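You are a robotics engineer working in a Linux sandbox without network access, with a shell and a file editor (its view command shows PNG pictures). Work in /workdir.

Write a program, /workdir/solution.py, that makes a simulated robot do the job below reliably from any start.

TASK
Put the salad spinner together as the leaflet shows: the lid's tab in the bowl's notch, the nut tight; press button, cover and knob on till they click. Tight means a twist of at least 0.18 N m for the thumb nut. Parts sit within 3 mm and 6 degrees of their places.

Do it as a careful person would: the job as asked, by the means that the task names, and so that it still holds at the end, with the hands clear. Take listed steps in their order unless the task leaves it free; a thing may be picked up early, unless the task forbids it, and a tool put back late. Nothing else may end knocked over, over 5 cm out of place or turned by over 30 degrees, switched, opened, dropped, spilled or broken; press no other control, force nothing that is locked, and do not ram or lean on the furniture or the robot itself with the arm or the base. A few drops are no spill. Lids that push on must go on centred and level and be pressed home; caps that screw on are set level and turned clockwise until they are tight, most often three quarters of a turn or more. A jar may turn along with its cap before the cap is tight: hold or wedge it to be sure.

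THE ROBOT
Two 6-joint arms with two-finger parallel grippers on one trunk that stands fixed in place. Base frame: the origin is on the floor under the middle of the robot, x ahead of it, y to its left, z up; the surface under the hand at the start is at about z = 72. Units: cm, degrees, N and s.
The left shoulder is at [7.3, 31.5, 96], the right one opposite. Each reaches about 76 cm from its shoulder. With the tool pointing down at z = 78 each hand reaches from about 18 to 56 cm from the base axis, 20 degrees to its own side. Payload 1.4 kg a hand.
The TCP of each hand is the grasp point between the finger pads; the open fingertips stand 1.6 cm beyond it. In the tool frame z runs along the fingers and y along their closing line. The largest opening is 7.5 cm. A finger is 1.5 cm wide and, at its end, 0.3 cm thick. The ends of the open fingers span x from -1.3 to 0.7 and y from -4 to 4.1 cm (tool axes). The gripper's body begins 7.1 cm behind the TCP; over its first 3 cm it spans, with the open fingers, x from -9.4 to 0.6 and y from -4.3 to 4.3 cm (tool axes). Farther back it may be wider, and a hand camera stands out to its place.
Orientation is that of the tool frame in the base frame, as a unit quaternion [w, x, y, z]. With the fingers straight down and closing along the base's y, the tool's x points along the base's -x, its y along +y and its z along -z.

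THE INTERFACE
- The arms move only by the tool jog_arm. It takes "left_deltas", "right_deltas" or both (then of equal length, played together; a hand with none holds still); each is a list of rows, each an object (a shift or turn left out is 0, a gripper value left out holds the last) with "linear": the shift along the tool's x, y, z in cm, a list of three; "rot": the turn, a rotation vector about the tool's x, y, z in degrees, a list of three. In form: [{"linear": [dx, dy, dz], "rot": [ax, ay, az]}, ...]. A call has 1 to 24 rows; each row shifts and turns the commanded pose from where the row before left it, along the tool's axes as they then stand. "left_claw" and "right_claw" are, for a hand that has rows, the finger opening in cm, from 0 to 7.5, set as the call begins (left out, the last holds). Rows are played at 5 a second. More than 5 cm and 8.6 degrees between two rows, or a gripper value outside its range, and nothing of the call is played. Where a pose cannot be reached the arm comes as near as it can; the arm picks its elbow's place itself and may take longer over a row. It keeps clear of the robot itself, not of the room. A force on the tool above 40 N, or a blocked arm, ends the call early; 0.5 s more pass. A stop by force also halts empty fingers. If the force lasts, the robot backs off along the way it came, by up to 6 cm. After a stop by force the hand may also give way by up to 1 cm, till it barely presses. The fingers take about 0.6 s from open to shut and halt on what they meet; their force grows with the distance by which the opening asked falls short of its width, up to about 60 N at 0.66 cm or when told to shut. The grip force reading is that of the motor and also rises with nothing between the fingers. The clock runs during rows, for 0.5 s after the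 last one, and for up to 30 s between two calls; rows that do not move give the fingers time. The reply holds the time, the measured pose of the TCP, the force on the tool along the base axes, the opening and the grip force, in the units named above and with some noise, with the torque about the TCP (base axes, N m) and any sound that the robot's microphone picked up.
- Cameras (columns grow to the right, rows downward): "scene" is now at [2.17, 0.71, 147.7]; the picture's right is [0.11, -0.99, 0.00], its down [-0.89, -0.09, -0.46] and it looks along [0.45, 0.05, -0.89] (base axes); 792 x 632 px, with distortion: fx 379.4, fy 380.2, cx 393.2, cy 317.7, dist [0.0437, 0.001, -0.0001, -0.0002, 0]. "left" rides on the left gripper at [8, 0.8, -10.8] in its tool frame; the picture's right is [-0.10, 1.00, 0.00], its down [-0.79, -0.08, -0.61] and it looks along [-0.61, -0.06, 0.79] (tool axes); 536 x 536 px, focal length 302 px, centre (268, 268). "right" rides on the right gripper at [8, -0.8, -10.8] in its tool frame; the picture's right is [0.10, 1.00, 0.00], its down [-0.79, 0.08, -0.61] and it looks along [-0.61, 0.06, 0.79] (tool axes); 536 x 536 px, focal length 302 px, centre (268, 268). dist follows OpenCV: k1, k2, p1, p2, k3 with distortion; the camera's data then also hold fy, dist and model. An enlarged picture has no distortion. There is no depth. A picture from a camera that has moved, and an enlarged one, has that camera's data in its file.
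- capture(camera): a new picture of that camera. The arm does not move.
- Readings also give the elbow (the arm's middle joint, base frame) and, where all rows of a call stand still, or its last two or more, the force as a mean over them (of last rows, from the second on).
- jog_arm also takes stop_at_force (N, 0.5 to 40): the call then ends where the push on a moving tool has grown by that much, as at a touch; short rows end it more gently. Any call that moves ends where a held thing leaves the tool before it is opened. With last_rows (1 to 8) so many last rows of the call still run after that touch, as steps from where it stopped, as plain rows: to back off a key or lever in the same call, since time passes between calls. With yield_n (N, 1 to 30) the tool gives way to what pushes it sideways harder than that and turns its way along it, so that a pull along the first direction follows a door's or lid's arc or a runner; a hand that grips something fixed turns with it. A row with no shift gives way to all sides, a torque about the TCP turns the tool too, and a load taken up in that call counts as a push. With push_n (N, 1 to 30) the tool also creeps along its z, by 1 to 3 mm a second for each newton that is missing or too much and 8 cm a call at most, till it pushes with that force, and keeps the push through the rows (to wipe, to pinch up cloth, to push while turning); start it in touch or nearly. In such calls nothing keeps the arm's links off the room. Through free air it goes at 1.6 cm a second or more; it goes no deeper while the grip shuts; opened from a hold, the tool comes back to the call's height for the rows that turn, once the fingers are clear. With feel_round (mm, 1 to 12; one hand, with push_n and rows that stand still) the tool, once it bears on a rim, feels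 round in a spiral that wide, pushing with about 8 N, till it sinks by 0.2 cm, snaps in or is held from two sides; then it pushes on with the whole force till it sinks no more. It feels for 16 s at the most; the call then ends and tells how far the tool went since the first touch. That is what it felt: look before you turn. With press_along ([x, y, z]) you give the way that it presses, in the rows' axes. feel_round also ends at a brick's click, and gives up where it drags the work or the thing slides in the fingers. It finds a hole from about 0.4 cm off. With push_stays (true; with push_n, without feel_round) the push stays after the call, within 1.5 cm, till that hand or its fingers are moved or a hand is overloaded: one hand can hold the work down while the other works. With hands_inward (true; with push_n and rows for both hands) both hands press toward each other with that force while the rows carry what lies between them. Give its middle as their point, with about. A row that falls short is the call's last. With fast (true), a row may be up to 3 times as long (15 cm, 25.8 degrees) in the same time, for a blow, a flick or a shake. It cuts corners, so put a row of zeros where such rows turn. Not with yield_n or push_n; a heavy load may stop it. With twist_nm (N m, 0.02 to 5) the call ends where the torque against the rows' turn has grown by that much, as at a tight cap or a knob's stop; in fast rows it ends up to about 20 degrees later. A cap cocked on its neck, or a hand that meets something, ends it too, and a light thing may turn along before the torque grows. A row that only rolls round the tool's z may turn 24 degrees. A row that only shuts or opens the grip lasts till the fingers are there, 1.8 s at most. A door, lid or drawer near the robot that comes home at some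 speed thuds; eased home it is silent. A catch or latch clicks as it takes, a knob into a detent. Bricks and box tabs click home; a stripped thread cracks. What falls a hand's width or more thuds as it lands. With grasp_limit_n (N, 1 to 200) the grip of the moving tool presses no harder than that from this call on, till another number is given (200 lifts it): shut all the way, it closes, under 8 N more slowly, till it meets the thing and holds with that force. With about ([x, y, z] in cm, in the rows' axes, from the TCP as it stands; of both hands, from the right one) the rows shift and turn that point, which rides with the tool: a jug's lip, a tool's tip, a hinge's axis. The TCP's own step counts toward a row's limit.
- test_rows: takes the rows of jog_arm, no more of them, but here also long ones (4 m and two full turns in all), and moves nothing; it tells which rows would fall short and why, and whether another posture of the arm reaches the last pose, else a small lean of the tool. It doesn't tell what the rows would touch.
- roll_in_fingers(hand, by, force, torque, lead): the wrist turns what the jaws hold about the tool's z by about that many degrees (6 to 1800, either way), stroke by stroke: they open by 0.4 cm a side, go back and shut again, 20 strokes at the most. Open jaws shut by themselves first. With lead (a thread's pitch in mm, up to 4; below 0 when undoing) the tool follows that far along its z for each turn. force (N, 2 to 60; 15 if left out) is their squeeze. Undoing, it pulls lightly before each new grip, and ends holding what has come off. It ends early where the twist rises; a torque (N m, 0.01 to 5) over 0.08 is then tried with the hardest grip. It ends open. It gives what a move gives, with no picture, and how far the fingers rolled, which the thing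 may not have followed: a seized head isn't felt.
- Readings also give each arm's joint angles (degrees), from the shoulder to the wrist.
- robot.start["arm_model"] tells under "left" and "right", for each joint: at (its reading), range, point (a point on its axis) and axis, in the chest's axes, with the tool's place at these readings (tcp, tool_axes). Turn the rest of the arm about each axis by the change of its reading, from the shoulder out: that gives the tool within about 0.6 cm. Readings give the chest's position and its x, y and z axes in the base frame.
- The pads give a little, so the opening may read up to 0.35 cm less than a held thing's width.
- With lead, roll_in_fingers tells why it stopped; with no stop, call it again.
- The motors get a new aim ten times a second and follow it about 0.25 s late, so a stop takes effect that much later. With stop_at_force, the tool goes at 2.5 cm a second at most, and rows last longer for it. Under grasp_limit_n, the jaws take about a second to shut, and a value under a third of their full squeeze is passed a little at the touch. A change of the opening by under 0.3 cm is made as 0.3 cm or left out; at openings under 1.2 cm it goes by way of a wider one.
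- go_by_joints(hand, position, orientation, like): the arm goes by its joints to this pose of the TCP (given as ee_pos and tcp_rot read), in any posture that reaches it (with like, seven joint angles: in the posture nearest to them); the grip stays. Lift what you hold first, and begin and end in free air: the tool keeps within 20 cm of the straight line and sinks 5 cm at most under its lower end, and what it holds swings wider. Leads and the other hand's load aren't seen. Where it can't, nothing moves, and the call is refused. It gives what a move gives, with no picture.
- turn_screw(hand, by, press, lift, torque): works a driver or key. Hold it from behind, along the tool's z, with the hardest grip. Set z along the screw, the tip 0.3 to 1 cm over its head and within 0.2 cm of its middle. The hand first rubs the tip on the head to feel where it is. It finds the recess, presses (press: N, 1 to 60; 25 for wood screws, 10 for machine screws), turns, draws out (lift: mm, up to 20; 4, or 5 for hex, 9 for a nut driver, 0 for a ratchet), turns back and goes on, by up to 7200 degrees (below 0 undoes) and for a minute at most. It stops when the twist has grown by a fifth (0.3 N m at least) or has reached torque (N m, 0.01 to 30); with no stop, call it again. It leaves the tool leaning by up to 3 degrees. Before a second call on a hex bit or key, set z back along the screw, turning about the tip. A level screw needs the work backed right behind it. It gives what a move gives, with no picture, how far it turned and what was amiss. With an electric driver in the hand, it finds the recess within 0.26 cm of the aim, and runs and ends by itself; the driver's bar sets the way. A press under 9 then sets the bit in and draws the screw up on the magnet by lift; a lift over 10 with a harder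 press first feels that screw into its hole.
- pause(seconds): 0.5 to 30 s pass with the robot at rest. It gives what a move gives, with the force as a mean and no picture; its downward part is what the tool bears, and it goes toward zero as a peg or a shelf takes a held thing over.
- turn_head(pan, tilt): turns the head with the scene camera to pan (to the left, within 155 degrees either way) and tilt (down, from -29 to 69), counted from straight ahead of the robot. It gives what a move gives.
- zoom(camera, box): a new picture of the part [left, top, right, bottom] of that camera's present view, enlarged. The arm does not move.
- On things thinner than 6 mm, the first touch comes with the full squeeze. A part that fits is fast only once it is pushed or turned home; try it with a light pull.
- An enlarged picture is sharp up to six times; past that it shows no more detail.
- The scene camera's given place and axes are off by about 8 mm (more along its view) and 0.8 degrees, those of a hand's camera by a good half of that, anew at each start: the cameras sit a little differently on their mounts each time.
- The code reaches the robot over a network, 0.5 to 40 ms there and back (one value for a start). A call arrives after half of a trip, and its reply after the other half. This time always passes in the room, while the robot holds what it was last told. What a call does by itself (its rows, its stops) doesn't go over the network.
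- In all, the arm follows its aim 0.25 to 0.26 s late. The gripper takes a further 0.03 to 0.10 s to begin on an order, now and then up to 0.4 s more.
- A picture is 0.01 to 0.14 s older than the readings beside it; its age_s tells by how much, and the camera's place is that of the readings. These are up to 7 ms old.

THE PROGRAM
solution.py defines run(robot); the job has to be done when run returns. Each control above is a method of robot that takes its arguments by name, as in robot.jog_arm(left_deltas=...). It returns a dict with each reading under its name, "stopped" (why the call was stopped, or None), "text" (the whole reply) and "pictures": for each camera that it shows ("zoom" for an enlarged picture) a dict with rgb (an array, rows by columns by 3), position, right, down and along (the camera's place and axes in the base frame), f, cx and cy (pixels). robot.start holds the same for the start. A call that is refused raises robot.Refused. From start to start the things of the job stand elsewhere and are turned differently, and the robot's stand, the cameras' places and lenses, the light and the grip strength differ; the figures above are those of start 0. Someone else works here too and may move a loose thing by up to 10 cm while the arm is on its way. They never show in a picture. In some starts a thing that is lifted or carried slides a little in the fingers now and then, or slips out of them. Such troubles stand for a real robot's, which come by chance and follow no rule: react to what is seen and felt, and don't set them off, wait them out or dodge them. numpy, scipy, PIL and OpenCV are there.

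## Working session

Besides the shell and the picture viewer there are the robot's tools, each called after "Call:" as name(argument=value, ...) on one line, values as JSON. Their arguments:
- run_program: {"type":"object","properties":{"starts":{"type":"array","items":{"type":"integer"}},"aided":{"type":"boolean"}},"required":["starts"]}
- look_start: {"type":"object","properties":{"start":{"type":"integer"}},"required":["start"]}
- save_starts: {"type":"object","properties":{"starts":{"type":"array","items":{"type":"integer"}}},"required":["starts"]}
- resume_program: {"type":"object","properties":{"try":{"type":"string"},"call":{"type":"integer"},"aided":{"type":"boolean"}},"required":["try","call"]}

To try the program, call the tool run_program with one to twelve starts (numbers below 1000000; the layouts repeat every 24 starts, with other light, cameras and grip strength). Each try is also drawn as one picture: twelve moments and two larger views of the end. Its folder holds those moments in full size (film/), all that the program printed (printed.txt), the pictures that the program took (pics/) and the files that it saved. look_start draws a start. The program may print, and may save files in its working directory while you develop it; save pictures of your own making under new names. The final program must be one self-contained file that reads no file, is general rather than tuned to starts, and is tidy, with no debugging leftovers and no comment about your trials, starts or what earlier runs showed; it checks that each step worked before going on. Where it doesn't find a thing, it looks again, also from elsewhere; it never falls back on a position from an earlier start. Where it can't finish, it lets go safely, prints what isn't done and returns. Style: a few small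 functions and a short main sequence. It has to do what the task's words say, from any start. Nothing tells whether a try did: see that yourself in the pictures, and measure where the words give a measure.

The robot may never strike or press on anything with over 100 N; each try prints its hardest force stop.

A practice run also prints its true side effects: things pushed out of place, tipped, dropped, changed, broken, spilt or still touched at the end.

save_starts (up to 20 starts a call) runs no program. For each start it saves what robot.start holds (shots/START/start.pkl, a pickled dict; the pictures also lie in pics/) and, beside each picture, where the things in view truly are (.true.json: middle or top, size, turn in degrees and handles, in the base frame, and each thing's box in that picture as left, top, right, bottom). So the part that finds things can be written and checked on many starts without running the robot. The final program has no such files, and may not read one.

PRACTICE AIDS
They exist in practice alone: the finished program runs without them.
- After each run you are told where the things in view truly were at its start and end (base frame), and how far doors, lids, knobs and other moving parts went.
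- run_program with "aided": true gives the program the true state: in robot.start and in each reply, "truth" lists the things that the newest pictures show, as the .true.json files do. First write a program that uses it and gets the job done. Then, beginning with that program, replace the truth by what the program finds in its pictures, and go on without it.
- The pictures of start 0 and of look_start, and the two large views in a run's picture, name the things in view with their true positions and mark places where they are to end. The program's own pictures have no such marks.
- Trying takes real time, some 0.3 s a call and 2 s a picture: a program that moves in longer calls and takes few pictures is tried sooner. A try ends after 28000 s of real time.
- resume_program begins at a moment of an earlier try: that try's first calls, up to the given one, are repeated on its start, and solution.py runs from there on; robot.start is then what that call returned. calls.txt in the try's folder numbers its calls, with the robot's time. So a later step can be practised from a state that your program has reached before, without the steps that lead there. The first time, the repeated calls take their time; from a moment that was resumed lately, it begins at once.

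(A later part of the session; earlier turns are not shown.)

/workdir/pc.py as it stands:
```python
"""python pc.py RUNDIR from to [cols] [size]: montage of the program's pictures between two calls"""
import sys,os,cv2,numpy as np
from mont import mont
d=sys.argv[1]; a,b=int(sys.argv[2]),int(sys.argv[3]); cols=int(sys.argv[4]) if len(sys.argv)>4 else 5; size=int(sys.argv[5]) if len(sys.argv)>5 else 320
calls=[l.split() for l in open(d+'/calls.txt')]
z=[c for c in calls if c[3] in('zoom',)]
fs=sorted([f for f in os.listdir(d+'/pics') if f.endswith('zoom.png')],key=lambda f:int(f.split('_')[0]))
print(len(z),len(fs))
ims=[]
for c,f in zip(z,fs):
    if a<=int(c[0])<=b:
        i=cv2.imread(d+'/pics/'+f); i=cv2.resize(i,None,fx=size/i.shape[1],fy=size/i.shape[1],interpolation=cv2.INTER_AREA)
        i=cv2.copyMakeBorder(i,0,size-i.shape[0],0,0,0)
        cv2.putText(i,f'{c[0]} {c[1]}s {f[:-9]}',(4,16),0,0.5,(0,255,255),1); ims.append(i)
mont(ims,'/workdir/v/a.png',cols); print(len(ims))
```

View /workdir/runs/080_start248/film.png

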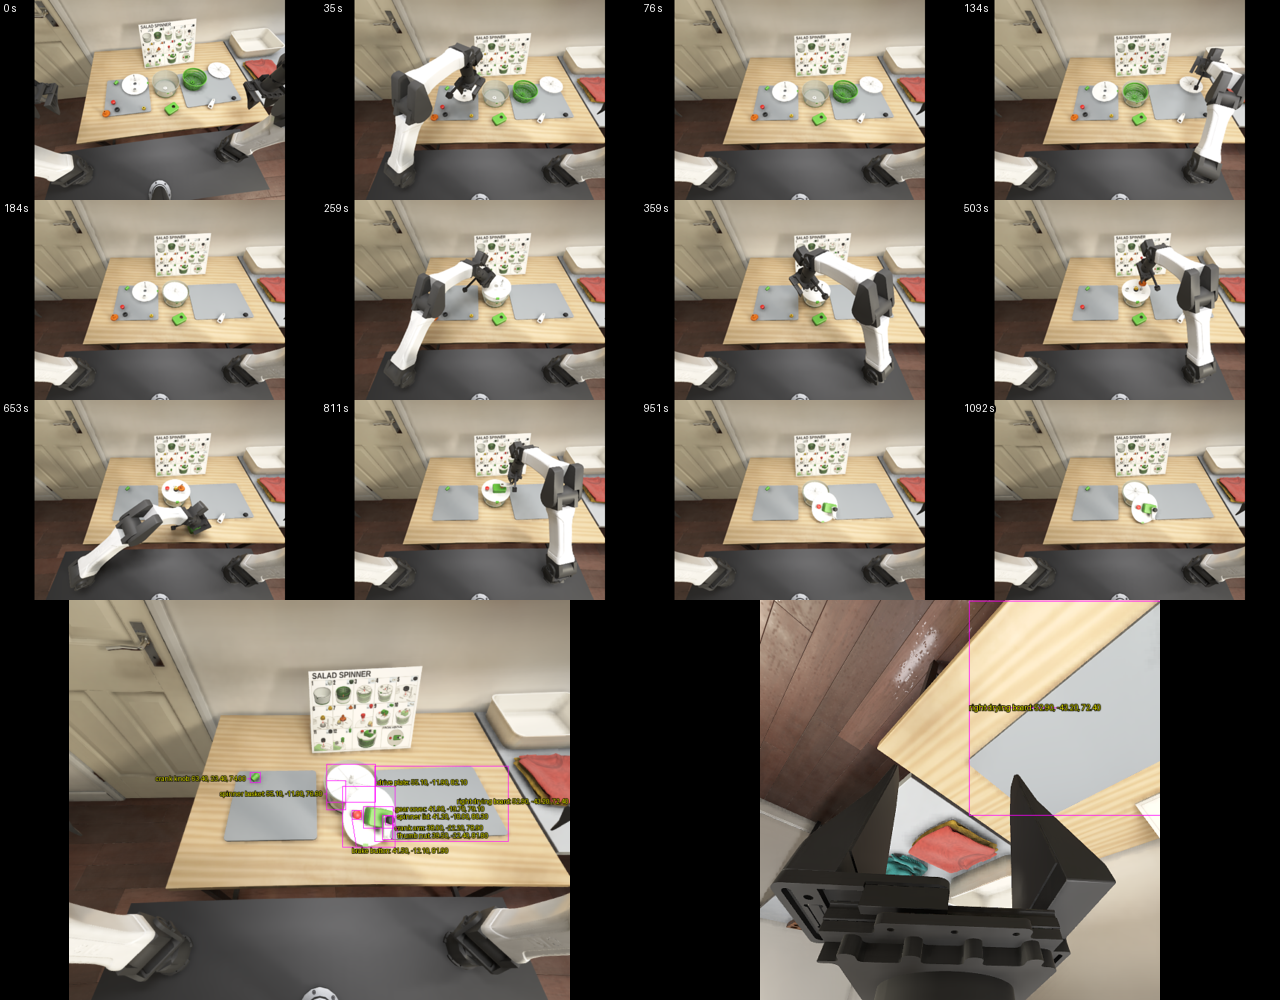

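```bash
cd /workdir && cat src/job.py
```

```text
# ---------------------------------------------------------------- measuring with the hand at work

def sight(scene, arm, part, slack):
    """Refine the pose of a loose part with the hand camera. Its twins are told apart only from afar."""
    view, blockers = arm.look(part.points(), slack + 0.5 + part.margin), scene.blockers(part)
    score, T = match(view, part, [part.pose], slack, (slack / 2, 8), blockers, slack > 1)
    dbg('  sight', part.name, score, dbg_pose(T), twist(part.pose, part.twin(T, part.pose)))
    dbg_view('sight %s: %.2f' % (part.name, score), view, [(part.shape, T)], blockers)
    if score < 0.45:
        part.letdowns.append(part.pose)
        raise Mishap('it is not where it was')
    before, part.pose = part.pose, part.twin(T, part.pose)
    if np.linalg.norm(twist(before, part.pose)[3:]) > 10 * slack:
        raise Mishap('it lies otherwise than it seemed')


def gauge(scene, arm, view, wide):
    """Measure how a small part sits in the fingers."""
    part = arm.load
    guess = part.pose = arm.pose @ arm.held
    blockers = scene.blockers(part)
    score, T = fit(view, part.shape, guess, blockers, (6, 3, 1.5), (0.05, 2))
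    if wide or score < 0.85 * arm.clarity:
        guesses = [guess @ turn(z=a) for a in (range(-12, 13, 6) if part.period else [0])]
        score, T = max((score, T), match(view, part, guesses, 0.8, (0.4, 8), blockers, False), key=first)
        arm.clarity = score if wide else max(score, 0.93 * arm.clarity)
    dbg('  held', score, twist(guess, part.twin(T, guess)), 'opening', arm.opening)
    dbg_view('load %s: %.2f' % (part.name, score), view, [(part.shape, T)], blockers, only=wide or score < 0.45)
    if score < 0.45:
        raise Mishap('it has slipped')
    part.pose = part.twin(T, guess)
    arm.held = inv(arm.pose) @ part.pose


def watch_big(scene, arm, wide):
    """Measure a big part in the hand with the scene camera."""
    part, guess = arm.load, arm.pose @ arm.held
    view, blockers = scene.head.look(apply(guess, part.shape.points), 1.5), [arm.blocker(0.5)]
    score, T = fit(view, part.shape, guess, blockers, (20, 12, 6, 3, 1.8), (0.5, 2))
    if wide or score < 0.85 * arm.clarity:
        score, T = max((score, T), match(view, part, [guess], 2.5, (1.0, 6), blockers, False), key=first)
        arm.clarity = score
    T = part.twin(T, guess)
    dbg('  watch', part.name, score, dbg_pose(T), twist(guess, T))
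    dbg_view('watch %s: %.2f' % (part.name, score), view, [(part.shape, T)], blockers)
    if score < 0.4:
        raise Mishap('it has slipped')
    arm.pin(pose(guess[:3, 3]), pose(T[:3, 3]))
    arm.held = inv(arm.pose) @ T


def watch_small(scene, arm, wide):
    """Measure the hand against the lid, and the part in the hand, in one picture."""
    part, crank = arm.load, scene.crank
    part.pose = arm.pose @ arm.held
    view = scene.register(arm, part, wide)
    if not wide:
        gauge(scene, arm, view, False)
    elif part.mate == crank.name:
        score, T = fit(view, crank.shape, crank.pose, scene.blockers(crank), (12, 6, 3, 1.5), (0.2, 3))
        dbg('  mate', score, twist(crank.pose, T))
        crank.pose = T if score > 0.45 else crank.pose
    dbg_view('held %s' % part.name, view, [(part.shape, arm.pose @ arm.held)] + scene.blockers(part)[:-1], [arm.blocker()])


def watch(scene, move, wide=False):
    """Where the held part is from its seat, in the arm's axes."""
    arm = move.arm
    if not move.gripping():
        raise Mishap('it has slipped out')
    (watch_big if arm.load.big else watch_small)(scene, arm, wide)
    arm.load.pose = arm.pose @ arm.held
    move.goal = scene.seat(arm.load, move.goal)
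    return -arm.error(move.goal @ inv(arm.held), arm.held[:3, 3])


def inspect(scene, part, arm, seat):
    """Whether the part sits on its seat, as the scene camera shows a big one and the hand camera a small one."""
    part.pose = seat
    view = scene.head.look(part.points(), 1.5) if part.big else scene.register(arm, part, False)
    places, blockers = [seat @ T for T in (TIPPED if part is scene.crank else [turn()])], scene.blockers(part)
    score, T = match(view, part, places, 1.0, (0.5, 5), blockers)
    part.pose = min(places, key=lambda place: astray(T, place)[2])
    dbg('  INSPECT', part.name, score, dbg_pose(T), astray(T, part.pose), 'yaw', wrap(yaw_of(inv(seat) @ T), part.period or 1))
    dbg_view('inspect %s: %.2f' % (part.name, score), view, [(part.shape, T)], blockers)
    dbg_truth(part.name)
    limits = (0.6, 0.15, 0.8) if part.big else (0.3, 0.25, 8)
    part.placed = bool(score > 0.4 and np.all(astray(T, part.pose) < limits))
    if score > 0.4 and not part.placed:
        part.pose = T
    elif part.placed and part.name in ('small gear', 'large gear'):
        part.pose = part.pose @ turn(z=wrap(yaw_of(inv(part.pose) @ T), part.period))
    return part.placed


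# ---------------------------------------------------------------- taking and setting down

def take(scene, part, move):
    """Come down on the part, on a big one along its axis, looking again at each stage; grip it and lift it."""
    def above(height):
        return (part.pose @ rise(height) if part.big else rise(height) @ part.pose) @ move.grip

    arm = move.arm
    arm.grip(7.5)
    scene.travel(arm, above(6))
    sight(scene, arm, part, 2.5)
    arm.grip(move.width + 1.8)
    arm.go(above(2.5))
    sight(scene, arm, part, 0.8)
    arm.settle(above(2.0), [0.2, 0.15, 0.5, 2, 2, 2], tries=3)
    arm.slide(above(0.3))
    sight(scene, arm, part, 0.4)
    arm.settle(above(0), [0.15, 0.12, 0.1, 2.5, 2.5, 2.5], tries=4)
    dbg('  at grip', arm.error(part.pose @ move.grip))
    arm.relax()
    arm.grip(0)
    dbg('  gripped', arm.opening, 'want', move.width, arm.error(part.pose @ move.grip))
    if not move.gripping():
        part.shun_width(move.width)
        raise Mishap('the fingers missed it')
    arm.move, arm.load, arm.held, arm.clicked, move.start = move, part, inv(arm.pose) @ part.pose, False, part.pose
    (arm.go if move.start[2, 3] < 78 else arm.slide)(rise(4) @ arm.pose)
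    if not part.big:
        gauge(scene, arm, arm.look(apply(arm.pose @ arm.held, part.shape.points), 1.1 + part.margin), True)


def lay(scene, arm, goal):
    """Set the held part down on the table."""
    scene.travel(arm, rise(2.5) @ goal @ inv(arm.held))
    arm.touch_down(rise(-2.5) @ goal @ inv(arm.held))
    arm.load.pose = arm.pose @ arm.held
    dbg('  laid', dbg_pose(arm.load.pose), 'lowest', arm.load.points()[:, 2].min())
    arm.let_go(1.2)


def put_back(scene, arm):
    """Set down what the hand holds, unless that has slipped out or is fast on the spinner."""
    part, move = arm.load, arm.move
    # Fingers that have just lost a part may be closing on the shaft under it.
    arm.grip(0)
    offset = astray(arm.pose @ arm.held, move.goal)
    part.fast = arm.clicked or part.name == 'nut' and np.all(offset < (0.4, 0.3, 10))
    if part.fast or not move.gripping():
        return arm.let_go(1.2)
    if offset[0] < 1.5:
        arm.slide(rise(4) @ arm.pose, free=False)
    arm.unpin()
    lay(scene, arm, move.start if move.start[2, 3] < 78 else resting(part, turn(), *scene.spots(part)[0][:2], BOARD))


def clear_hands(scene):
    """Empty both hands and park them."""
    for arm in scene.arms * 3:
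        try:
            if arm.load and arm.shut:
                put_back(scene, arm)
            elif arm.load or arm.shut:
                arm.let_go(1.2)
            if not arm.parked:
                scene.park(arm)
        except Mishap as mishap:
            print('While clearing the hands:', mishap)
            dbg('  MISHAP clearing', str(mishap))


# ---------------------------------------------------------------- putting a part on

CLICKING = ('button', 'cover', 'knob')
# Where to aim next if a part does not go on: cm inward, cm aside, and the turn as a multiple of its play.
AIMS = [(0, 0, 0), (0.06, 0, 0), (0.03, 0.04, 1), (0.03, -0.04, -1), (0.15, 0, 2), (-0.06, 0, -2), (0.06, 0.08, 0),
        (0.06, -0.08, 0), (0.25, 0, 3), (0, 0, -3)]


def over(move, height, outward=0.0, aside=0.0, spin=0.0):
    """The tool pose that holds the part over its seat, with the elbow as it will be at the seat."""
    arm, point = move.arm, move.arm.held[:3, 3]
    q = np.clip(arm.joints(move.goal @ turn(z=spin) @ inv(arm.held)), STEADY, HIGH)
    if tilt(arm.place(q) @ arm.held) > 10:
        raise Mishap('it has turned too far in the fingers')
    T = arm.place(arm.lifted(q, point, height))
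    return pose(move.goal[:3, 3] + rot([0, 0, q[0]]) @ [outward, aside, height] - apply(T, point)) @ T


def align(scene, move, height, tolerance, inward, aside, spin):
    """Hold the part where the shoulder's arc will bring it down on its place. Gives how far it is over the height."""
    arm, part, point = move.arm, move.arm.load, move.arm.held[:3, 3]
    # A hand that leans outward slides outward as it bears down, so it starts a little inward.
    lean = np.clip((arm.pose[:3, 2] @ arm.radial())[0] / 0.3, 0, 1)
    slant, play = 1.2 if part.shape.radius > 4 else 2.5, np.clip(2 * part.play, 0.6, 1.2) if part.period else 8
    limits = np.array([max(tolerance, 0.08 * lean), tolerance, max(tolerance, 0.2), slant, slant, play])
    arm.slide(over(move, height + 0.55, spin=spin), point, free=False)
    slope = np.divide(*arm.jacobian(point)[[0, 2], 1])
    for step in range(10):
        watch(scene, move)
        target = over(move, height + 0.35, 0.35 * slope - 0.04 * lean - inward, aside, spin)
        miss = arm.error(target, point)
        miss[0] -= slope * miss[2]
        dbg('  align', -miss)
        off = np.abs(miss) > 1.3 * limits
        # Only the jerky joints can take out a tilt, so the position must give way for that.
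        leeway = 0.25 if step < 6 and off[3:5].any() else 0
        if not off.any() or not arm.nudge(target, np.maximum(limits, leeway), point):
            break
    if np.linalg.norm(miss[:2]) > tolerance + 0.6:
        raise Mishap('the hand cannot hold it over its place')
    return 0.35 - miss[2]


def sink(scene, move, height):
    """Lower the part to this height over its seat, if it goes easily. Gives where it then is."""
    arm, point = move.arm, move.arm.held[:3, 3]
    for _ in range(4):
        outward, _, excess = -arm.error(over(move, height), point)[:3]
        if excess > 0.1 and move.gripping():
            # A part that is held up slides outward; once past its place, it is eased off and drawn back.
            way = (0.05, -outward) if outward > 0.25 else (-min(excess + 0.1, 1), 0)
            arm.step(arm.lifted(arm.q, point, *way) - arm.q, free=False)
    return watch(scene, move)


def enter(scene, move, height, tolerance):
    """Sink the part well past the height where it meets its mate."""
    arm, past, shim = move.arm, max(height - 0.75, move.arm.load.drop), move.arm.shim
    for inward, aside, spin in AIMS:
        gap = align(scene, move, height, tolerance, inward, aside, spin * arm.load.play)
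        arm.peck(gap, gap + min(0.4, height - past), arm.held[:3, 3])
        after = sink(scene, move, past)
        if past + 0.2 <= after[2] < height - 0.3:
            after = sink(scene, move, past)
        dbg('  PECK', arm.load.name, height, 'to', after)
        if after[2] < past + 0.2 and np.linalg.norm(after[:2]) < tolerance + 0.35:
            return
        if abs(yaw_of(arm.shim @ inv(shim))) > 8:
            raise Mishap('it drags the spinner round')
    raise Mishap('it would not go on')


def press(arm):
    """Bear down on the held part, harder and harder, till it clicks."""
    rest = arm.q
    for force in range(3, 31, 3):
        if not arm.clicked:
            arm.send(arm.bearing(rest, force, arm.held[:3, 3]))
            dbg('  press', force, DBG['moves'][-1]['ft_force'], DBG['moves'][-1]['moment'], 'dq', arm.q - rest)
    arm.send(arm.bearing(rest, 2, arm.held[:3, 3]))
    if not arm.clicked:
        raise Mishap('it did not click')


def drop_in(scene, arm, basket, seat):
    """Let go of the basket and see that it stays down.

    The outer finger leans on the bowl's rim and, wedged there, would lift both: so the hand is first turned inward."""
    arm.loosen(0.4)
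    tip, low = apply(arm.pose, TIP), arm.pose
    for _ in range(3):
        before, low = low, nudged(low, np.r_[0, 0, 0, 8 * unit(np.cross(UP, seat[:3, 3] - tip))], tip)
        for target in (before, low, rise(2.5) @ low):
            arm.slide(target, TIP, free=False)
        view = scene.head.look(basket.points(), 2)
        score, T = match(view, basket, [seat, basket.pose], 1.5, (0.5, 5), [arm.blocker(0.5)], False)
        dbg('  DROP', score, (T - seat)[:3, 3], tilt(T))
        dbg_view('drop: %.2f' % score, view, [(basket.shape, T)], [arm.blocker(0.5)])
        if astray(T, seat)[1] < 0.45:
            return


def put(scene, part, move):
    """Bring the held part down on its seat, let go, and see that it sits right."""
    arm, height = move.arm, part.gates[0][0]
    scene.travel(arm, over(move, height + 1.5))
    watch(scene, move, wide=True)
    arm.settle(over(move, height + 1.2), (0.3, 0.3, 0.4, 0.6, 0.6, 0.6), arm.held[:3, 3], 3)
    for gate in part.gates:
        enter(scene, move, *gate)
    spin = sink(scene, move, part.drop - 0.3)[5]
    dbg('  down', -arm.error(move.goal @ inv(arm.held), arm.held[:3, 3]))
    dbg_checkpoint(scene, 'down ' + part.name, move)
    if part.name in CLICKING:
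        press(arm)
    part.fast = arm.clicked or part.name == 'nut'
    if part.name == 'basket':
        drop_in(scene, arm, part, move.goal)
    else:
        arm.let_go(1.0)
    if part.big:
        scene.park(arm)
    if not inspect(scene, part, arm, move.goal @ turn(z=spin * (part is scene.crank))):
        raise Mishap('it does not sit right')


def recheck(scene, part):
    """Whether a part that has come to lie at its seat is on after all."""
    seat, arm = scene.seat(part, part.pose), scene.arms[int(scene.bowl.pose[1, 3] < 0)]
    if np.any(astray(part.pose, seat) > (1.2, 1.5, 25)) or part.name in CLICKING and not part.fast:
        return False
    if part.fast:
        part.pose, part.placed = seat, True
        return True
    if not part.big:
        scene.travel(arm, hand_pose(scene.lid.pose[:3, 3] + (-2, 0, 10), -35 * SIDE[arm.side], 35))
        scene.register(arm, part, True)
    return inspect(scene, part, arm, seat)


def better_stand(scene):
    """A pose for the spinner, if it has come far round or the hands would hardly reach the cover's seat."""
    lid, cover = scene.lid, scene.parts['cover']

    def effort(T):
        hands = T @ pose(cover.seat) @ cover.grips[0]
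        return 0 if cover.placed else min(awkwardness(arm, hands).min() for arm in scene.arms)

    goals = [(pose(lid.pose[:3, 3] - (back, 0, 0)) @ turn(z=scene.facing + a), back / 2 + abs(a) / 25)
             for back in (0, 2, 4) for a in range(-15, 16, 5)]
    goal = min(goals, key=lambda item: effort(item[0]) + item[1])[0]
    needed = effort(lid.pose) > max(3.2, effort(goal) + 1) or abs(wrap(yaw_of(lid.pose) - scene.facing)) > 22
    dbg('  swivel', needed, effort(lid.pose), effort(goal), dbg_pose(goal))
    return goal if needed else None


def swivel(scene, goal):
    """Slide the spinner to this pose by the boss on its lid. Gives whether a hand could get at that."""
    lid, planner = scene.lid, scene.planner(scene.lid, [goal])
    planner.ranks = np.where(planner.widths > 2, 0, np.inf)
    move = planner.direct(lid.pose)
    if not move:
        return False
    arm, way = move.arm, twist(lid.pose, goal)
    dbg('  swivel', arm.side, move.cost, move.grip[:3, 3], arm.joints(lid.pose @ move.grip))
    arm.grip(move.width + 1.8)
    scene.travel(arm, rise(6) @ lid.pose @ move.grip)
    for height in (2.5, 0.3):
        scene.register(arm, lid, True)
        arm.slide(rise(height) @ lid.pose @ move.grip)
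    scene.register(arm, lid, True)
    arm.settle(lid.pose @ move.grip, [0.15, 0.12, 0.15, 2.5, 2.5, 2.5], tries=4)
    arm.relax()
    arm.grip(0)
    dbg('  gripped', arm.opening, 'want', move.width, arm.error(lid.pose @ move.grip))
    if move.gripping():
        path = arm.joints(np.array([nudged(arm.pose, way * share, lid.pose[:3, 3]) for share in np.linspace(0, 1, 9)]))
        for q in path[1:]:
            arm.send(arm.bearing(q, 3, TIP, path[-1] - path[0]))
            dbg('  slid', arm.q - q, DBG['moves'][-1]['ft_force'])
    arm.let_go(1.2)
    return True


def mount(scene, part):
    """One go at getting the part onto its seat. Gives whether it is on."""
    scene.refind(part)
    stand = better_stand(scene) if scene.lid.placed else None
    if stand is not None and swivel(scene, stand) or recheck(scene, part):
        return part.placed
    clear_hands(scene)
    move = scene.plan(part)
    try:
        take(scene, part, move)
        dbg_checkpoint(scene, 'held ' + part.name, move)
        if move.home:
            put(scene, part, move)
        else:
            lay(scene, move.arm, move.goal)
    except Mishap:
        part.shun(move.grip)
        raise
    return part.placed


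# ---------------------------------------------------------------- tightening the nut

# The reading of the torque includes up to 0.2 N m of the joints' friction.
TIGHT = 0.42


def see_nut(scene, arm, nut, view):
    """Find the nut on the axle, and take the hand's bearings from it. Gives how far it has still to go down."""
    score, T = match(view, nut, [nut.pose], 1.0, (0.5, 0.5), [arm.blocker()])
    dbg('  nut', score, (T - nut.pose)[:3, 3], 'height', T[2, 3] - scene.seats(nut)[0][2, 3] + THREAD)
    dbg_view('nut: %.2f' % score, view, [(nut.shape, T)], [arm.blocker()])
    if score < 0.5:
        raise Mishap('it is out of sight')
    nut.pose = pose([*nut.pose[:2, 3], T[2, 3]])
    arm.pin(pose(T[:3, 3]), nut.pose)
    return T[2, 3] - scene.seats(nut)[0][2, 3] + THREAD


def stroke(scene, arm, helper, nut):
    """Turn the open hand back, grip the nut and turn it. Gives whether it got tight."""
    path = arm.arc(apply(nut.pose, 0.85 * UP))
    arm.go(*map(arm.place, path[:np.abs(path - arm.q)[:, 5].argmin() + 1:9][::-1]))
    see_nut(scene, arm, nut, arm.look(nut.points(), 1.5))
    path = arm.arc(apply(nut.pose, 0.85 * UP))
    arm.settle(arm.place(path[0]), (0.2, 0.12, 0.2, 3, 3, 3), TIP, 4)
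    arm.relax()
    dbg('     at', len(path), arm.error(arm.place(path[0]), TIP)[:3], 'shim', apply(arm.shim, nut.pose[:3, 3]) - nut.pose[:3, 3])
    if np.abs(arm.error(arm.place(path[0]), TIP)[:3]).max() > 0.35:
        return False
    arm.grip(0, 200)
    tight = 2.2 < arm.opening < 2.62 and arm.screw(path, TIGHT, helper)
    dbg_truth('nut', 'bowl', 'crank arm')
    arm.relax()
    arm.grip(4.2)
    return tight


def hold_down(scene, arm):
    """Bear on the lid with the shut fingers, clear of the button, so that the bowl stays where it is."""
    spot = hand_pose(apply(scene.lid.pose, (-7.2, -3.2, 0)), -75, 55) @ pose(-TIP)
    arm.grip(0)
    scene.travel(arm, rise(6) @ spot)
    scene.register(arm, scene.lid, True)
    arm.slide(rise(1.2) @ spot, TIP)
    arm.touch_down(rise(-1.5) @ spot)
    rest = arm.q
    dbg('  touched', arm.error(spot, TIP))
    for force in (5, 10, 15):
        arm.send(arm.bearing(rest, force, TIP))
        dbg('  hold', force, DBG['moves'][-1]['ft_force'], arm.error(spot, TIP))


def tighten(scene, nut):
    """Turn the nut till the twist stops it; at the next go, see that it is down. Gives whether it is."""
    helper, arm = scene.arms
    if not nut.tight:
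        hold_down(scene, helper)
    path = arm.arc(apply(nut.pose, 3.5 * UP))
    arm.grip(4.2)
    scene.travel(arm, arm.place(path[len(path) // 2]))
    scene.register(arm, nut, True)
    height = see_nut(scene, arm, nut, scene.register(arm, nut, False))
    if nut.tight:
        nut.tight = height < 0.15
        return nut.tight
    arm.slide(rise(-2.65) @ arm.pose, TIP)
    nut.tight = any(stroke(scene, arm, helper, nut) for _ in range(40))
    return False


# ---------------------------------------------------------------- the job

def persist(scene, step, thing):
    """Repeat a step till it is done, with the hands cleared after each go."""
    for _ in range(10):
        done = False
        try:
            scene.track()
            done = step(scene, thing)
        except Mishap as mishap:
            print('The %s: %s. Trying again.' % (thing.name, mishap))
            dbg('  MISHAP', thing.name, str(mishap))
        clear_hands(scene)
        if done:
            return
    raise Failure('no way was found to %s the %s' % (step.__name__, thing.name))


def assemble(scene):
    for part in scene.parts.values():
        if not part.placed:
            persist(scene, mount, part)
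            dbg_checkpoint(scene, part.name)
        if part.name in ON_LID:
            scene.lid.shape = Shape(*scene.lid.shape.lofts, *[piece + part.seat for piece in part.shape.lofts])
        if part.name == 'nut' and not part.tight:
            persist(scene, tighten, part)
            dbg_checkpoint(scene, 'tight')


def report(scene):
    left = [part.name for part in scene.parts.values() if not part.placed]
    if not scene.parts['nut'].tight:
        left.append('tightening the nut')
    print('Not done: ' + ', '.join(left) if left else 'The spinner is together.')


def run(robot):
    scene = Scene(robot)
    try:
        scene.survey()
        for arm in scene.arms:
            persist(scene, calibrate, arm)
        dbg_checkpoint(scene, 'survey')
        assemble(scene)
    except (Failure, Mishap, robot.Refused) as trouble:
        print('Stopped:', trouble)
        dbg('  STOPPED', str(trouble))
        clear_hands(scene)
    report(scene)
```

```bash
cd /workdir && awk '{print substr($0,1,170)}' runs/080_start248/calls.txt | sed -n 770,880p | cut -c1-110
```

```text
770 833.5 s zoom
771 836.0 s jog_arm
772 839.5 s jog_arm
773 840.2 s go_by_joints
774 840.3 s zoom
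775 842.7 s jog_arm
776 843.6 s jog_arm
777 844.3 s go_by_joints
778 844.4 s zoom
779 845.4 s go_by_joints
780 846.2 s go_by_joints
781 846.9 s go_by_joints
782 846.9 s zoom
783 848.1 s go_by_joints
784 848.8 s go_by_joints
785 851.3 s jog_arm
786 852.8 s jog_arm
787 853.5 s go_by_joints
788 853.5 s zoom
789 859.3 s jog_arm
790 861.2 s jog_arm
791 862.0 s go_by_joints
792 862.0 s zoom
793 863.7 s go_by_joints
794 864.5 s go_by_joints
795 864.5 s zoom
796 865.5 s go_by_joints
797 865.5 s zoom
798 866.4 s go_by_joints
799 866.5 s zoom
800 867.4 s go_by_joints
801 867.4 s zoom
802 868.3 s go_by_joints
803 868.3 s zoom
804 869.3 s go_by_joints
805 870.0 s go_by_joints
806 870.7 s go_by_joints
807 871.5 s go_by_joints
808 871.5 s zoom
809 872.5 s go_by_joints
810 872.5 s zoom
811 874.1 s go_by_joints
812 874.1 s zoom
813 875.1 s go_by_joints
814 875.1 s zoom
815 876.0 s go_by_joints
816 876.0 s zoom
817 877.4 s go_by_joints
818 877.4 s zoom
819 879.0 s go_by_joints
820 879.1 s zoom
821 880.7 s go_by_joints
822 880.7 s zoom
823 882.3 s go_by_joints
824 882.3 s zoom
825 884.5 s go_by_joints
826 884.5 s zoom
827 886.1 s go_by_joints
828 886.1 s zoom
829 887.6 s go_by_joints
830 888.4 s go_by_joints
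831 889.1 s go_by_joints
832 889.2 s zoom
833 890.8 s go_by_joints
834 890.8 s zoom
835 892.4 s go_by_joints
836 893.9 s jog_arm
837 894.7 s go_by_joints
838 895.5 s go_by_joints
839 895.5 s zoom
840 896.8 s zoom
841 902.9 s jog_arm
842 903.7 s go_by_joints
843 903.7 s zoom
844 905.1 s zoom
845 905.9 s zoom
846 907.6 s zoom
847 907.7 s zoom
848 909.4 s zoom
849 912.4 s jog_arm
850 917.2 s jog_arm
851 917.9 s go_by_joints
852 917.9 s zoom
853 923.5 s jog_arm
854 924.2 s go_by_joints
855 924.2 s zoom
856 925.2 s zoom
857 926.3 s zoom
858 928.8 s zoom
859 931.6 s jog_arm
860 936.3 s jog_arm
861 937.1 s go_by_joints
862 937.1 s zoom
863 942.9 s jog_arm
864 943.6 s go_by_joints
865 943.6 s zoom
866 944.6 s zoom
867 945.4 s zoom
868 947.5 s zoom
869 950.6 s jog_arm
870 955.6 s jog_arm
871 956.3 s go_by_joints
872 956.4 s zoom
873 962.4 s jog_arm
874 963.1 s go_by_joints
875 963.2 s zoom
876 964.5 s zoom
877 965.7 s zoom
878 968.5 s zoom
879 971.2 s jog_arm
880 976.1 s jog_arm
```

```bash
cd /workdir && python pc.py runs/080_start248 770 852 7 230 && cat src/scene.py
```

```text
296 296
33


# ---------------------------------------------------------------- the scene

STAND = Shape(prism(oblong(50, 96), 74, 96, at=(-7, 0)))
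TABLE_CORNERS = (28, 64, TABLE), (28, -64, TABLE), (80, 0, TABLE)
# Till the nut holds it down, the crank tips by its own weight.
TIPPED = [rise(0.67 * share) @ turn(y=17 * share) for share in (0, 0.5, 1)]
# Once pressed on, these count as pieces of the lid's shape.
ON_LID = ('button', 'cover')


def astray(T, seat):
    """How far a pose is from a seat: across and up in cm, and its tilt."""
    offset = inv(seat) @ T
    return np.array([np.linalg.norm(offset[:2, 3]), abs(offset[2, 3]), tilt(offset)])


class Scene:
    """The robot and the parts, as far as they are known."""

    def __init__(self, robot):
        self.robot, self.head, self.facing = robot, None, None
        self.arms = [Arm(robot, side) for side in SIDE]
        self.parts = make_parts()
        self.bowl, self.lid, self.crank = self.parts['bowl'], self.parts['lid'], self.parts['crank']
        self.bowl.placed = True
        dbg_begin(self)

    def others(self, part):
        return [other for other in self.parts.values() if other is not part and other.pose is not None]

    def blockers(self, part):
        """What may hide some of the part: not the clear bowl, nor what lies under it or is a piece of the lid."""
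        def hides(other):
            under = other.big and part.big and part.placed
            if other is self.bowl or other.placed and (under or other.name in ON_LID):
                return False
            return np.linalg.norm((other.pose - part.pose)[:2, 3]) < other.shape.radius + part.shape.radius + 6

        near = [(other.shape, other.pose) for other in self.others(part) if hides(other)]
        return near + [arm.blocker() for arm in self.arms if not arm.parked]

    # ------------------------------------------------------------ finding things

    def floor(self, view, spot):
        """The height of what the view shows at a spot: the lid, or else the table."""
        if self.lid.placed:
            centre = self.lid.pose[:3, 3]
            if np.linalg.norm((view.seen_at(spot, centre[2] + 1) - centre)[:2]) < 10:
                return centre[2]
        return TABLE + 0.4

    def viewpoints(self):
        """The scene camera, twice, and then the hand cameras over the table."""
        yield from (self.head, self.head)
        for arm in self.arms:
            for x, y, heading in ((34, 46, 30), (30, 30, 0), (34, 12, -30)):
                self.travel(arm, hand_pose((x, y * SIDE[arm.side], 98), heading * SIDE[arm.side], 0))
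                yield arm
            self.park(arm)

    def spy(self, eye, part, floors, doubt, fallen):
        """The best fit of the part to the patches of its colour that this camera shows, as (score, pose)."""
        wide, best = eye.look(TABLE_CORNERS, 0), (0.0, None)
        for spot in blobs(wide, part, self.others(part))[:8]:
            view, floor = eye.look([spot], part.shape.radius + 4), self.floor(wide, spot)
            if fallen:
                score, T = locate_fallen(view, part, spot)
            else:
                score, T = locate(view, part, spot, part.attitudes(), floors or (floor,), doubt)
            dbg('  find', part.name, spot, score, dbg_pose(T))
            dbg_view('find %s: %.2f' % (part.name, score), view, [(part.shape, T)])
            best = max(best, (score, grounded(view, part, T, floor)), key=first)
            if score > SURE:
                break
        return best

    def find(self, part, floors=None, doubt=(0.5, 15), enough=LIKELY):
        """Look for the part on the whole table, from one place after another till a fit is good enough."""
        best = (0.0, None)
        for looks, eye in enumerate(self.viewpoints()):
            fallen = looks and part.big and not floors and best[0] <= LIKELY
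            best = max(best, self.spy(eye, part, floors, doubt, fallen), key=first)
            if best[0] > enough:
                break
        if eye is not self.head:
            self.park(eye)
        if best[0] <= LIKELY:
            raise Failure('the %s is nowhere to be seen' % part.name)
        part.pose = best[1]

    def refind(self, part):
        """Look for the part where it was last seen, and else everywhere. A fit that is mostly hidden tells nothing."""
        view, blockers = self.head.look([part.middle()], part.shape.radius + 4), self.blockers(part)
        score, T = match(view, part, [part.pose], 2.0, (0.5, 8), blockers, False)
        shown, whole = (len(outline(view, part.shape, T, things)[0]) for things in (blockers, ()))
        dbg('  refind', part.name, score, dbg_pose(T), 'shown', shown / max(whole, 1))
        dbg_view('refind %s: %.2f' % (part.name, score), view, [(part.shape, T)])
        floor = part.points()[:, 2].min()
        if score > SURE and shown > 0.4 * whole:
            part.pose = grounded(view, part, T, floor if floor > 77 else TABLE + 0.4)
        else:
            self.find(part, enough=SURE)

    def survey(self):
        """Find all parts; the three big ones, which lie flat on boards, tell how the scene camera is off."""
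        for arm in self.arms:
            self.park(arm)
        self.head = Head(self.robot)
        big = [self.parts[name] for name in ('basket', 'drive plate', 'lid')]
        for part in big:
            self.find(part, (71.5, 73, 74.5), (2, 10))
        eye, up = self.head.pose[:3, 3], unit(np.median([part.pose[:3, 2] for part in big], axis=0))
        level = pose(eye, rot(np.degrees(np.cross(up, UP)))) @ pose(-eye)
        boards = np.array([(level @ part.pose)[2, 3] for part in big]) - [0, 1.02, 1.12]
        for thing in big + [self.head]:
            thing.pose = rise(BOARD - np.median(boards)) @ level @ thing.pose
        self.find(self.bowl, (TABLE,), (0.15, 0.3))
        self.facing = yaw_of(self.bowl.pose)
        for part in sorted(self.parts.values(), key=lambda part: -part.shape.radius):
            if not part.big:
                self.find(part)

    # ------------------------------------------------------------ following the spinner

    def track(self):
        """Follow the spinner, by its uppermost big part, if it has been shifted or turned."""
        top = [part for part in self.parts.values() if part.big and part.placed][-1]
        doubt = (1, 1, 0.03, 0.3, 0.3, 4)
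        for slack, sweep, blockers in ((1.0, 20, self.blockers(top)), (12.0, 90, ())):
            guesses = [top.pose @ turn(z=a) for a in (range(-sweep, sweep + 1, 5) if top is self.lid else [0])]
            view = self.head.look(top.points(), slack + 1.5)
            score, T = match(view, top, guesses, slack, doubt, blockers, top is not self.lid)
            if abs(T[2, 3] - top.pose[2, 3]) > 0.4:
                level = pose(view.seen_at(T[:3, 3], top.pose[2, 3])) @ turn(z=yaw_of(T))
                score, T = fit(view, top.shape, level, blockers, (6, 3, 1.8), doubt)
            dbg('  track', top.name, score, twist(top.pose, top.twin(T, top.pose)))
            dbg_view('track %s: %.2f' % (top.name, score), view, [(top.shape, T)], self.blockers(top))
            if score > 0.5:
                return self.follow(view, top, T)

    def follow(self, view, top, T):
        """Move all that is put together along with its uppermost big part; only the lid turns the rest."""
        spin = wrap(yaw_of(inv(top.pose) @ T), top.period or 1)
        shift = pose([*T[:2, 3], 0]) @ turn(z=spin * (top is self.lid)) @ pose([*-top.pose[:2, 3], 0])
        for part in self.parts.values():
            if part.placed:
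                part.pose = shift @ part.pose
        if top is not self.lid:
            top.pose = top.pose @ turn(z=spin)
            self.bowl.pose = mark_turn(view, self.bowl.pose)
            dbg('  mark', dbg_pose(self.bowl.pose))
        if self.crank.placed:
            self.track_crank(view)

    def track_crank(self, view):
        """The crank may turn along with the nut, and it rises as the nut comes down."""
        hub = self.parts['large gear'].pose @ pose(self.crank.seat)
        guesses = [hub @ turn(z=a) @ T for a in range(0, 360, 10) for T in TIPPED]
        score, T = match(view, self.crank, guesses, 0.5, (0.2, 5), self.blockers(self.crank))
        dbg('  crank', score, dbg_pose(T), astray(T, hub))
        if score > 0.5:
            self.crank.pose = T if tilt(T) > 3 else hub @ turn(z=yaw_of(inv(hub) @ T))

    def register(self, arm, part, wide, again=True):
        """Take the hand's bearings from the lid, or close to the knob from the crank. Gives its view of the part."""
        mark = self.crank if part.name == 'knob' and not wide else self.lid
        view = arm.look(part.points(), 20 if wide else 3.5 if mark is self.lid else 5)
        shape, blockers = mark.shape, self.blockers(mark)
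        score, T = fit(view, shape, mark.pose, blockers, (12, 6, 3, 1.5), (0.5, 2) if wide else (0.2, 0.25))
        if wide or score < 0.5:
            guesses = [mark.pose @ turn(z=a) for a in ((0, -8, 8) if wide else (0,))]
            score, T = max([(score, T)] + search(view, shape, guesses, 2.5, None, blockers, doubt=(1, 3)), key=first)
            score, T = polish(view, shape, T, blockers, (0.5, 2))
        dbg('  lid', score, twist(mark.pose, T))
        if score < 0.48 and again and not wide:
            self.register(arm, part, True)
            return self.register(arm, part, False, False)
        if score < 0.4:
            dbg_view('lost lid: %.2f' % score, view, [(shape, T)], blockers)
            raise Mishap('the %s is out of sight' % mark.name)
        arm.pin(T, mark.pose)
        return view.moved(mark.pose @ inv(T))

    # ------------------------------------------------------------ moving about

    def travel(self, arm, target):
        """Up, in front of the leaflet, across and down. Small parts, which roll if they drop, are carried low."""
        points, others = hand_points(7.5), self.others(arm.load)
        slope, stride = (2, 7) if arm.load and not arm.load.big else (0, 25)
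        if arm.load:
            points = np.r_[points, np.pad(apply(arm.held, arm.load.shape.points), ((0, 0), (0, 1)))]
        things = np.array([[*part.middle()[:2], part.shape.radius, part.points()[:, 2].max()] for part in others]
                          + [[0, 0, 999, BOARD if others else 90]])

        def raised(T):
            hand = apply(T, points[:, :3])
            gaps = np.linalg.norm(hand[:, None, :2] - things[:, :2], axis=2) - things[:, 2] - points[:, 3:]
            tops = (things[:, 3] - slope * np.maximum(gaps - 5, 0)).max(1)
            return arm.within(rise(max(0, *tops + 3 + points[:, 3] / 2 - hand[:, 2])) @ T, -52)

        def drawn(T):
            return raised(pose([min(0, 67 - apply(T, points[:, :3])[:, 0].max()), 0, 0]) @ T)

        ends = np.clip(arm.joints(np.array([drawn(arm.pose), drawn(target)])), LOW, HIGH)
        across = [drawn(arm.place(q)) for q in np.linspace(*ends, 2 + int(np.ptp(ends, axis=0).max() / stride))]
        near = np.linalg.norm((target - arm.pose)[:2, 3]) < 3
        arm.go(*([] if near else [raised(arm.pose), *across, raised(target)]), target)

    def park(self, arm):
        arm.unpin()
        self.travel(arm, arm.place(np.array([50 * SIDE[arm.side], 0, 0, -10, 0, 0])))
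        arm.parked = True

    def seats(self, part):
        """The poses in which the part may go on: gears in mesh, the crank pointing outward."""
        def spin(name):
            return yaw_of(inv(self.bowl.pose) @ self.parts[name].pose)

        spins = np.arange(0.0, 360, 30 if part.name == 'drive plate' else part.period or 15)
        if part.name == 'large gear':
            spins -= wrap(spin('small gear'), 30) / 2
        if part is self.crank:
            spins -= 90 * round(spin('large gear') / 90)
        return [self.parts[part.mate].pose @ pose(part.seat) @ turn(z=a) for a in spins]

    def seat(self, part, like):
        return min(self.seats(part), key=lambda T: abs(yaw_of(inv(like) @ T)))

    def spots(self, part):
        return free_spots(self.head.look(TABLE_CORNERS, 0), part, self.others(part))

    def planner(self, part, goals):
        things = [(other.shape, other.pose, WALLS.get(other.name)) for other in self.others(part)]
        return Planner(self.arms, part, goals, things + [(STAND, np.eye(4), None)], self.head.pose[:3, 3])

    def plan(self, part):
        """The move that takes the part to its seat, or first to where it can be taken better."""
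        planner = self.planner(part, self.seats(part))
        move = planner.direct(part.pose)
        if not part.big and (not move or move.cost > 3):
            move = planner.detour(part.pose, self.spots(part), move.cost if move else planner.plenty + 25) or move
        if not move:
            part.letdowns.append(part.pose)
            raise Mishap('it is out of reach')
        dbg('  plan', part.name, move.arm.side, 'home' if move.home else 'to ' + dbg_pose(move.goal), 'cost', move.cost, 'q', move.arm.joints(part.pose @ move.grip), move.arm.joints(move.goal @ move.grip), 'grip', move.grip[:3, 3])
        return move


# ---------------------------------------------------------------- getting to know the arms

def find_lens(arm):
    """The hand camera's pose in the tool frame, from the fingers that it shows, as (score, pose)."""
    tips = fingertips(7.5)
    view = arm.look(apply(arm.pose, tips.points), 1.5)
    score, T = search(view, tips, [arm.pose], 1.5, doubt=(0.5, 0.3))[0]
    dbg('  lens', score, twist(np.eye(4), inv(arm.pose) @ T))
    dbg_view('lens: %.2f' % score, view, [(tips, T)])
    return score, inv(T) @ arm.pose @ arm.lens


def learn_from(bowl, arm):
    """Correct the arm's offsets from the bowl, if its camera shows that clearly."""
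    view = arm.look(bowl.points(), 5)
    score, T = search(view, bowl.shape, [bowl.pose], 5, blockers=[arm.blocker()], doubt=(3, 8))[0]
    score, T = polish(view, bowl.shape, T, [arm.blocker()], (2, 5))
    dbg('  bowl', score, dbg_pose(T))
    dbg_view('bowl: %.2f' % score, view, [(bowl.shape, T)], [arm.blocker()])
    if score > 0.5:
        arm.learn(T, bowl.pose)


def calibrate(scene, arm):
    """Look at the fingers and the bowl from three sides. Gives whether the bowl was seen, and stood still."""
    arm.offsets, arm.doubt, before = np.zeros(9), arm.DOUBT, scene.bowl.pose
    way = unit(np.r_[before[:2, 3] - [6, 30 * SIDE[arm.side]], 0])
    heading, best = np.degrees(np.arctan2(way[1], way[0])), (0, arm.lens)
    for back, height, lean, swing in ((10, 22, 10, 0), (4, 20, 25, 15), (2, 18, 35, -15)):
        scene.travel(arm, arm.within(hand_pose(before[:3, 3] + height * UP - back * way, heading + swing, lean), -35))
        best = max(best, find_lens(arm), key=first)
        arm.lens = best[1]
        learn_from(scene.bowl, arm)
    scene.park(arm)
    scene.track()
    return arm.offsets.any() and astray(scene.bowl.pose, before)[0] < 0.5
```

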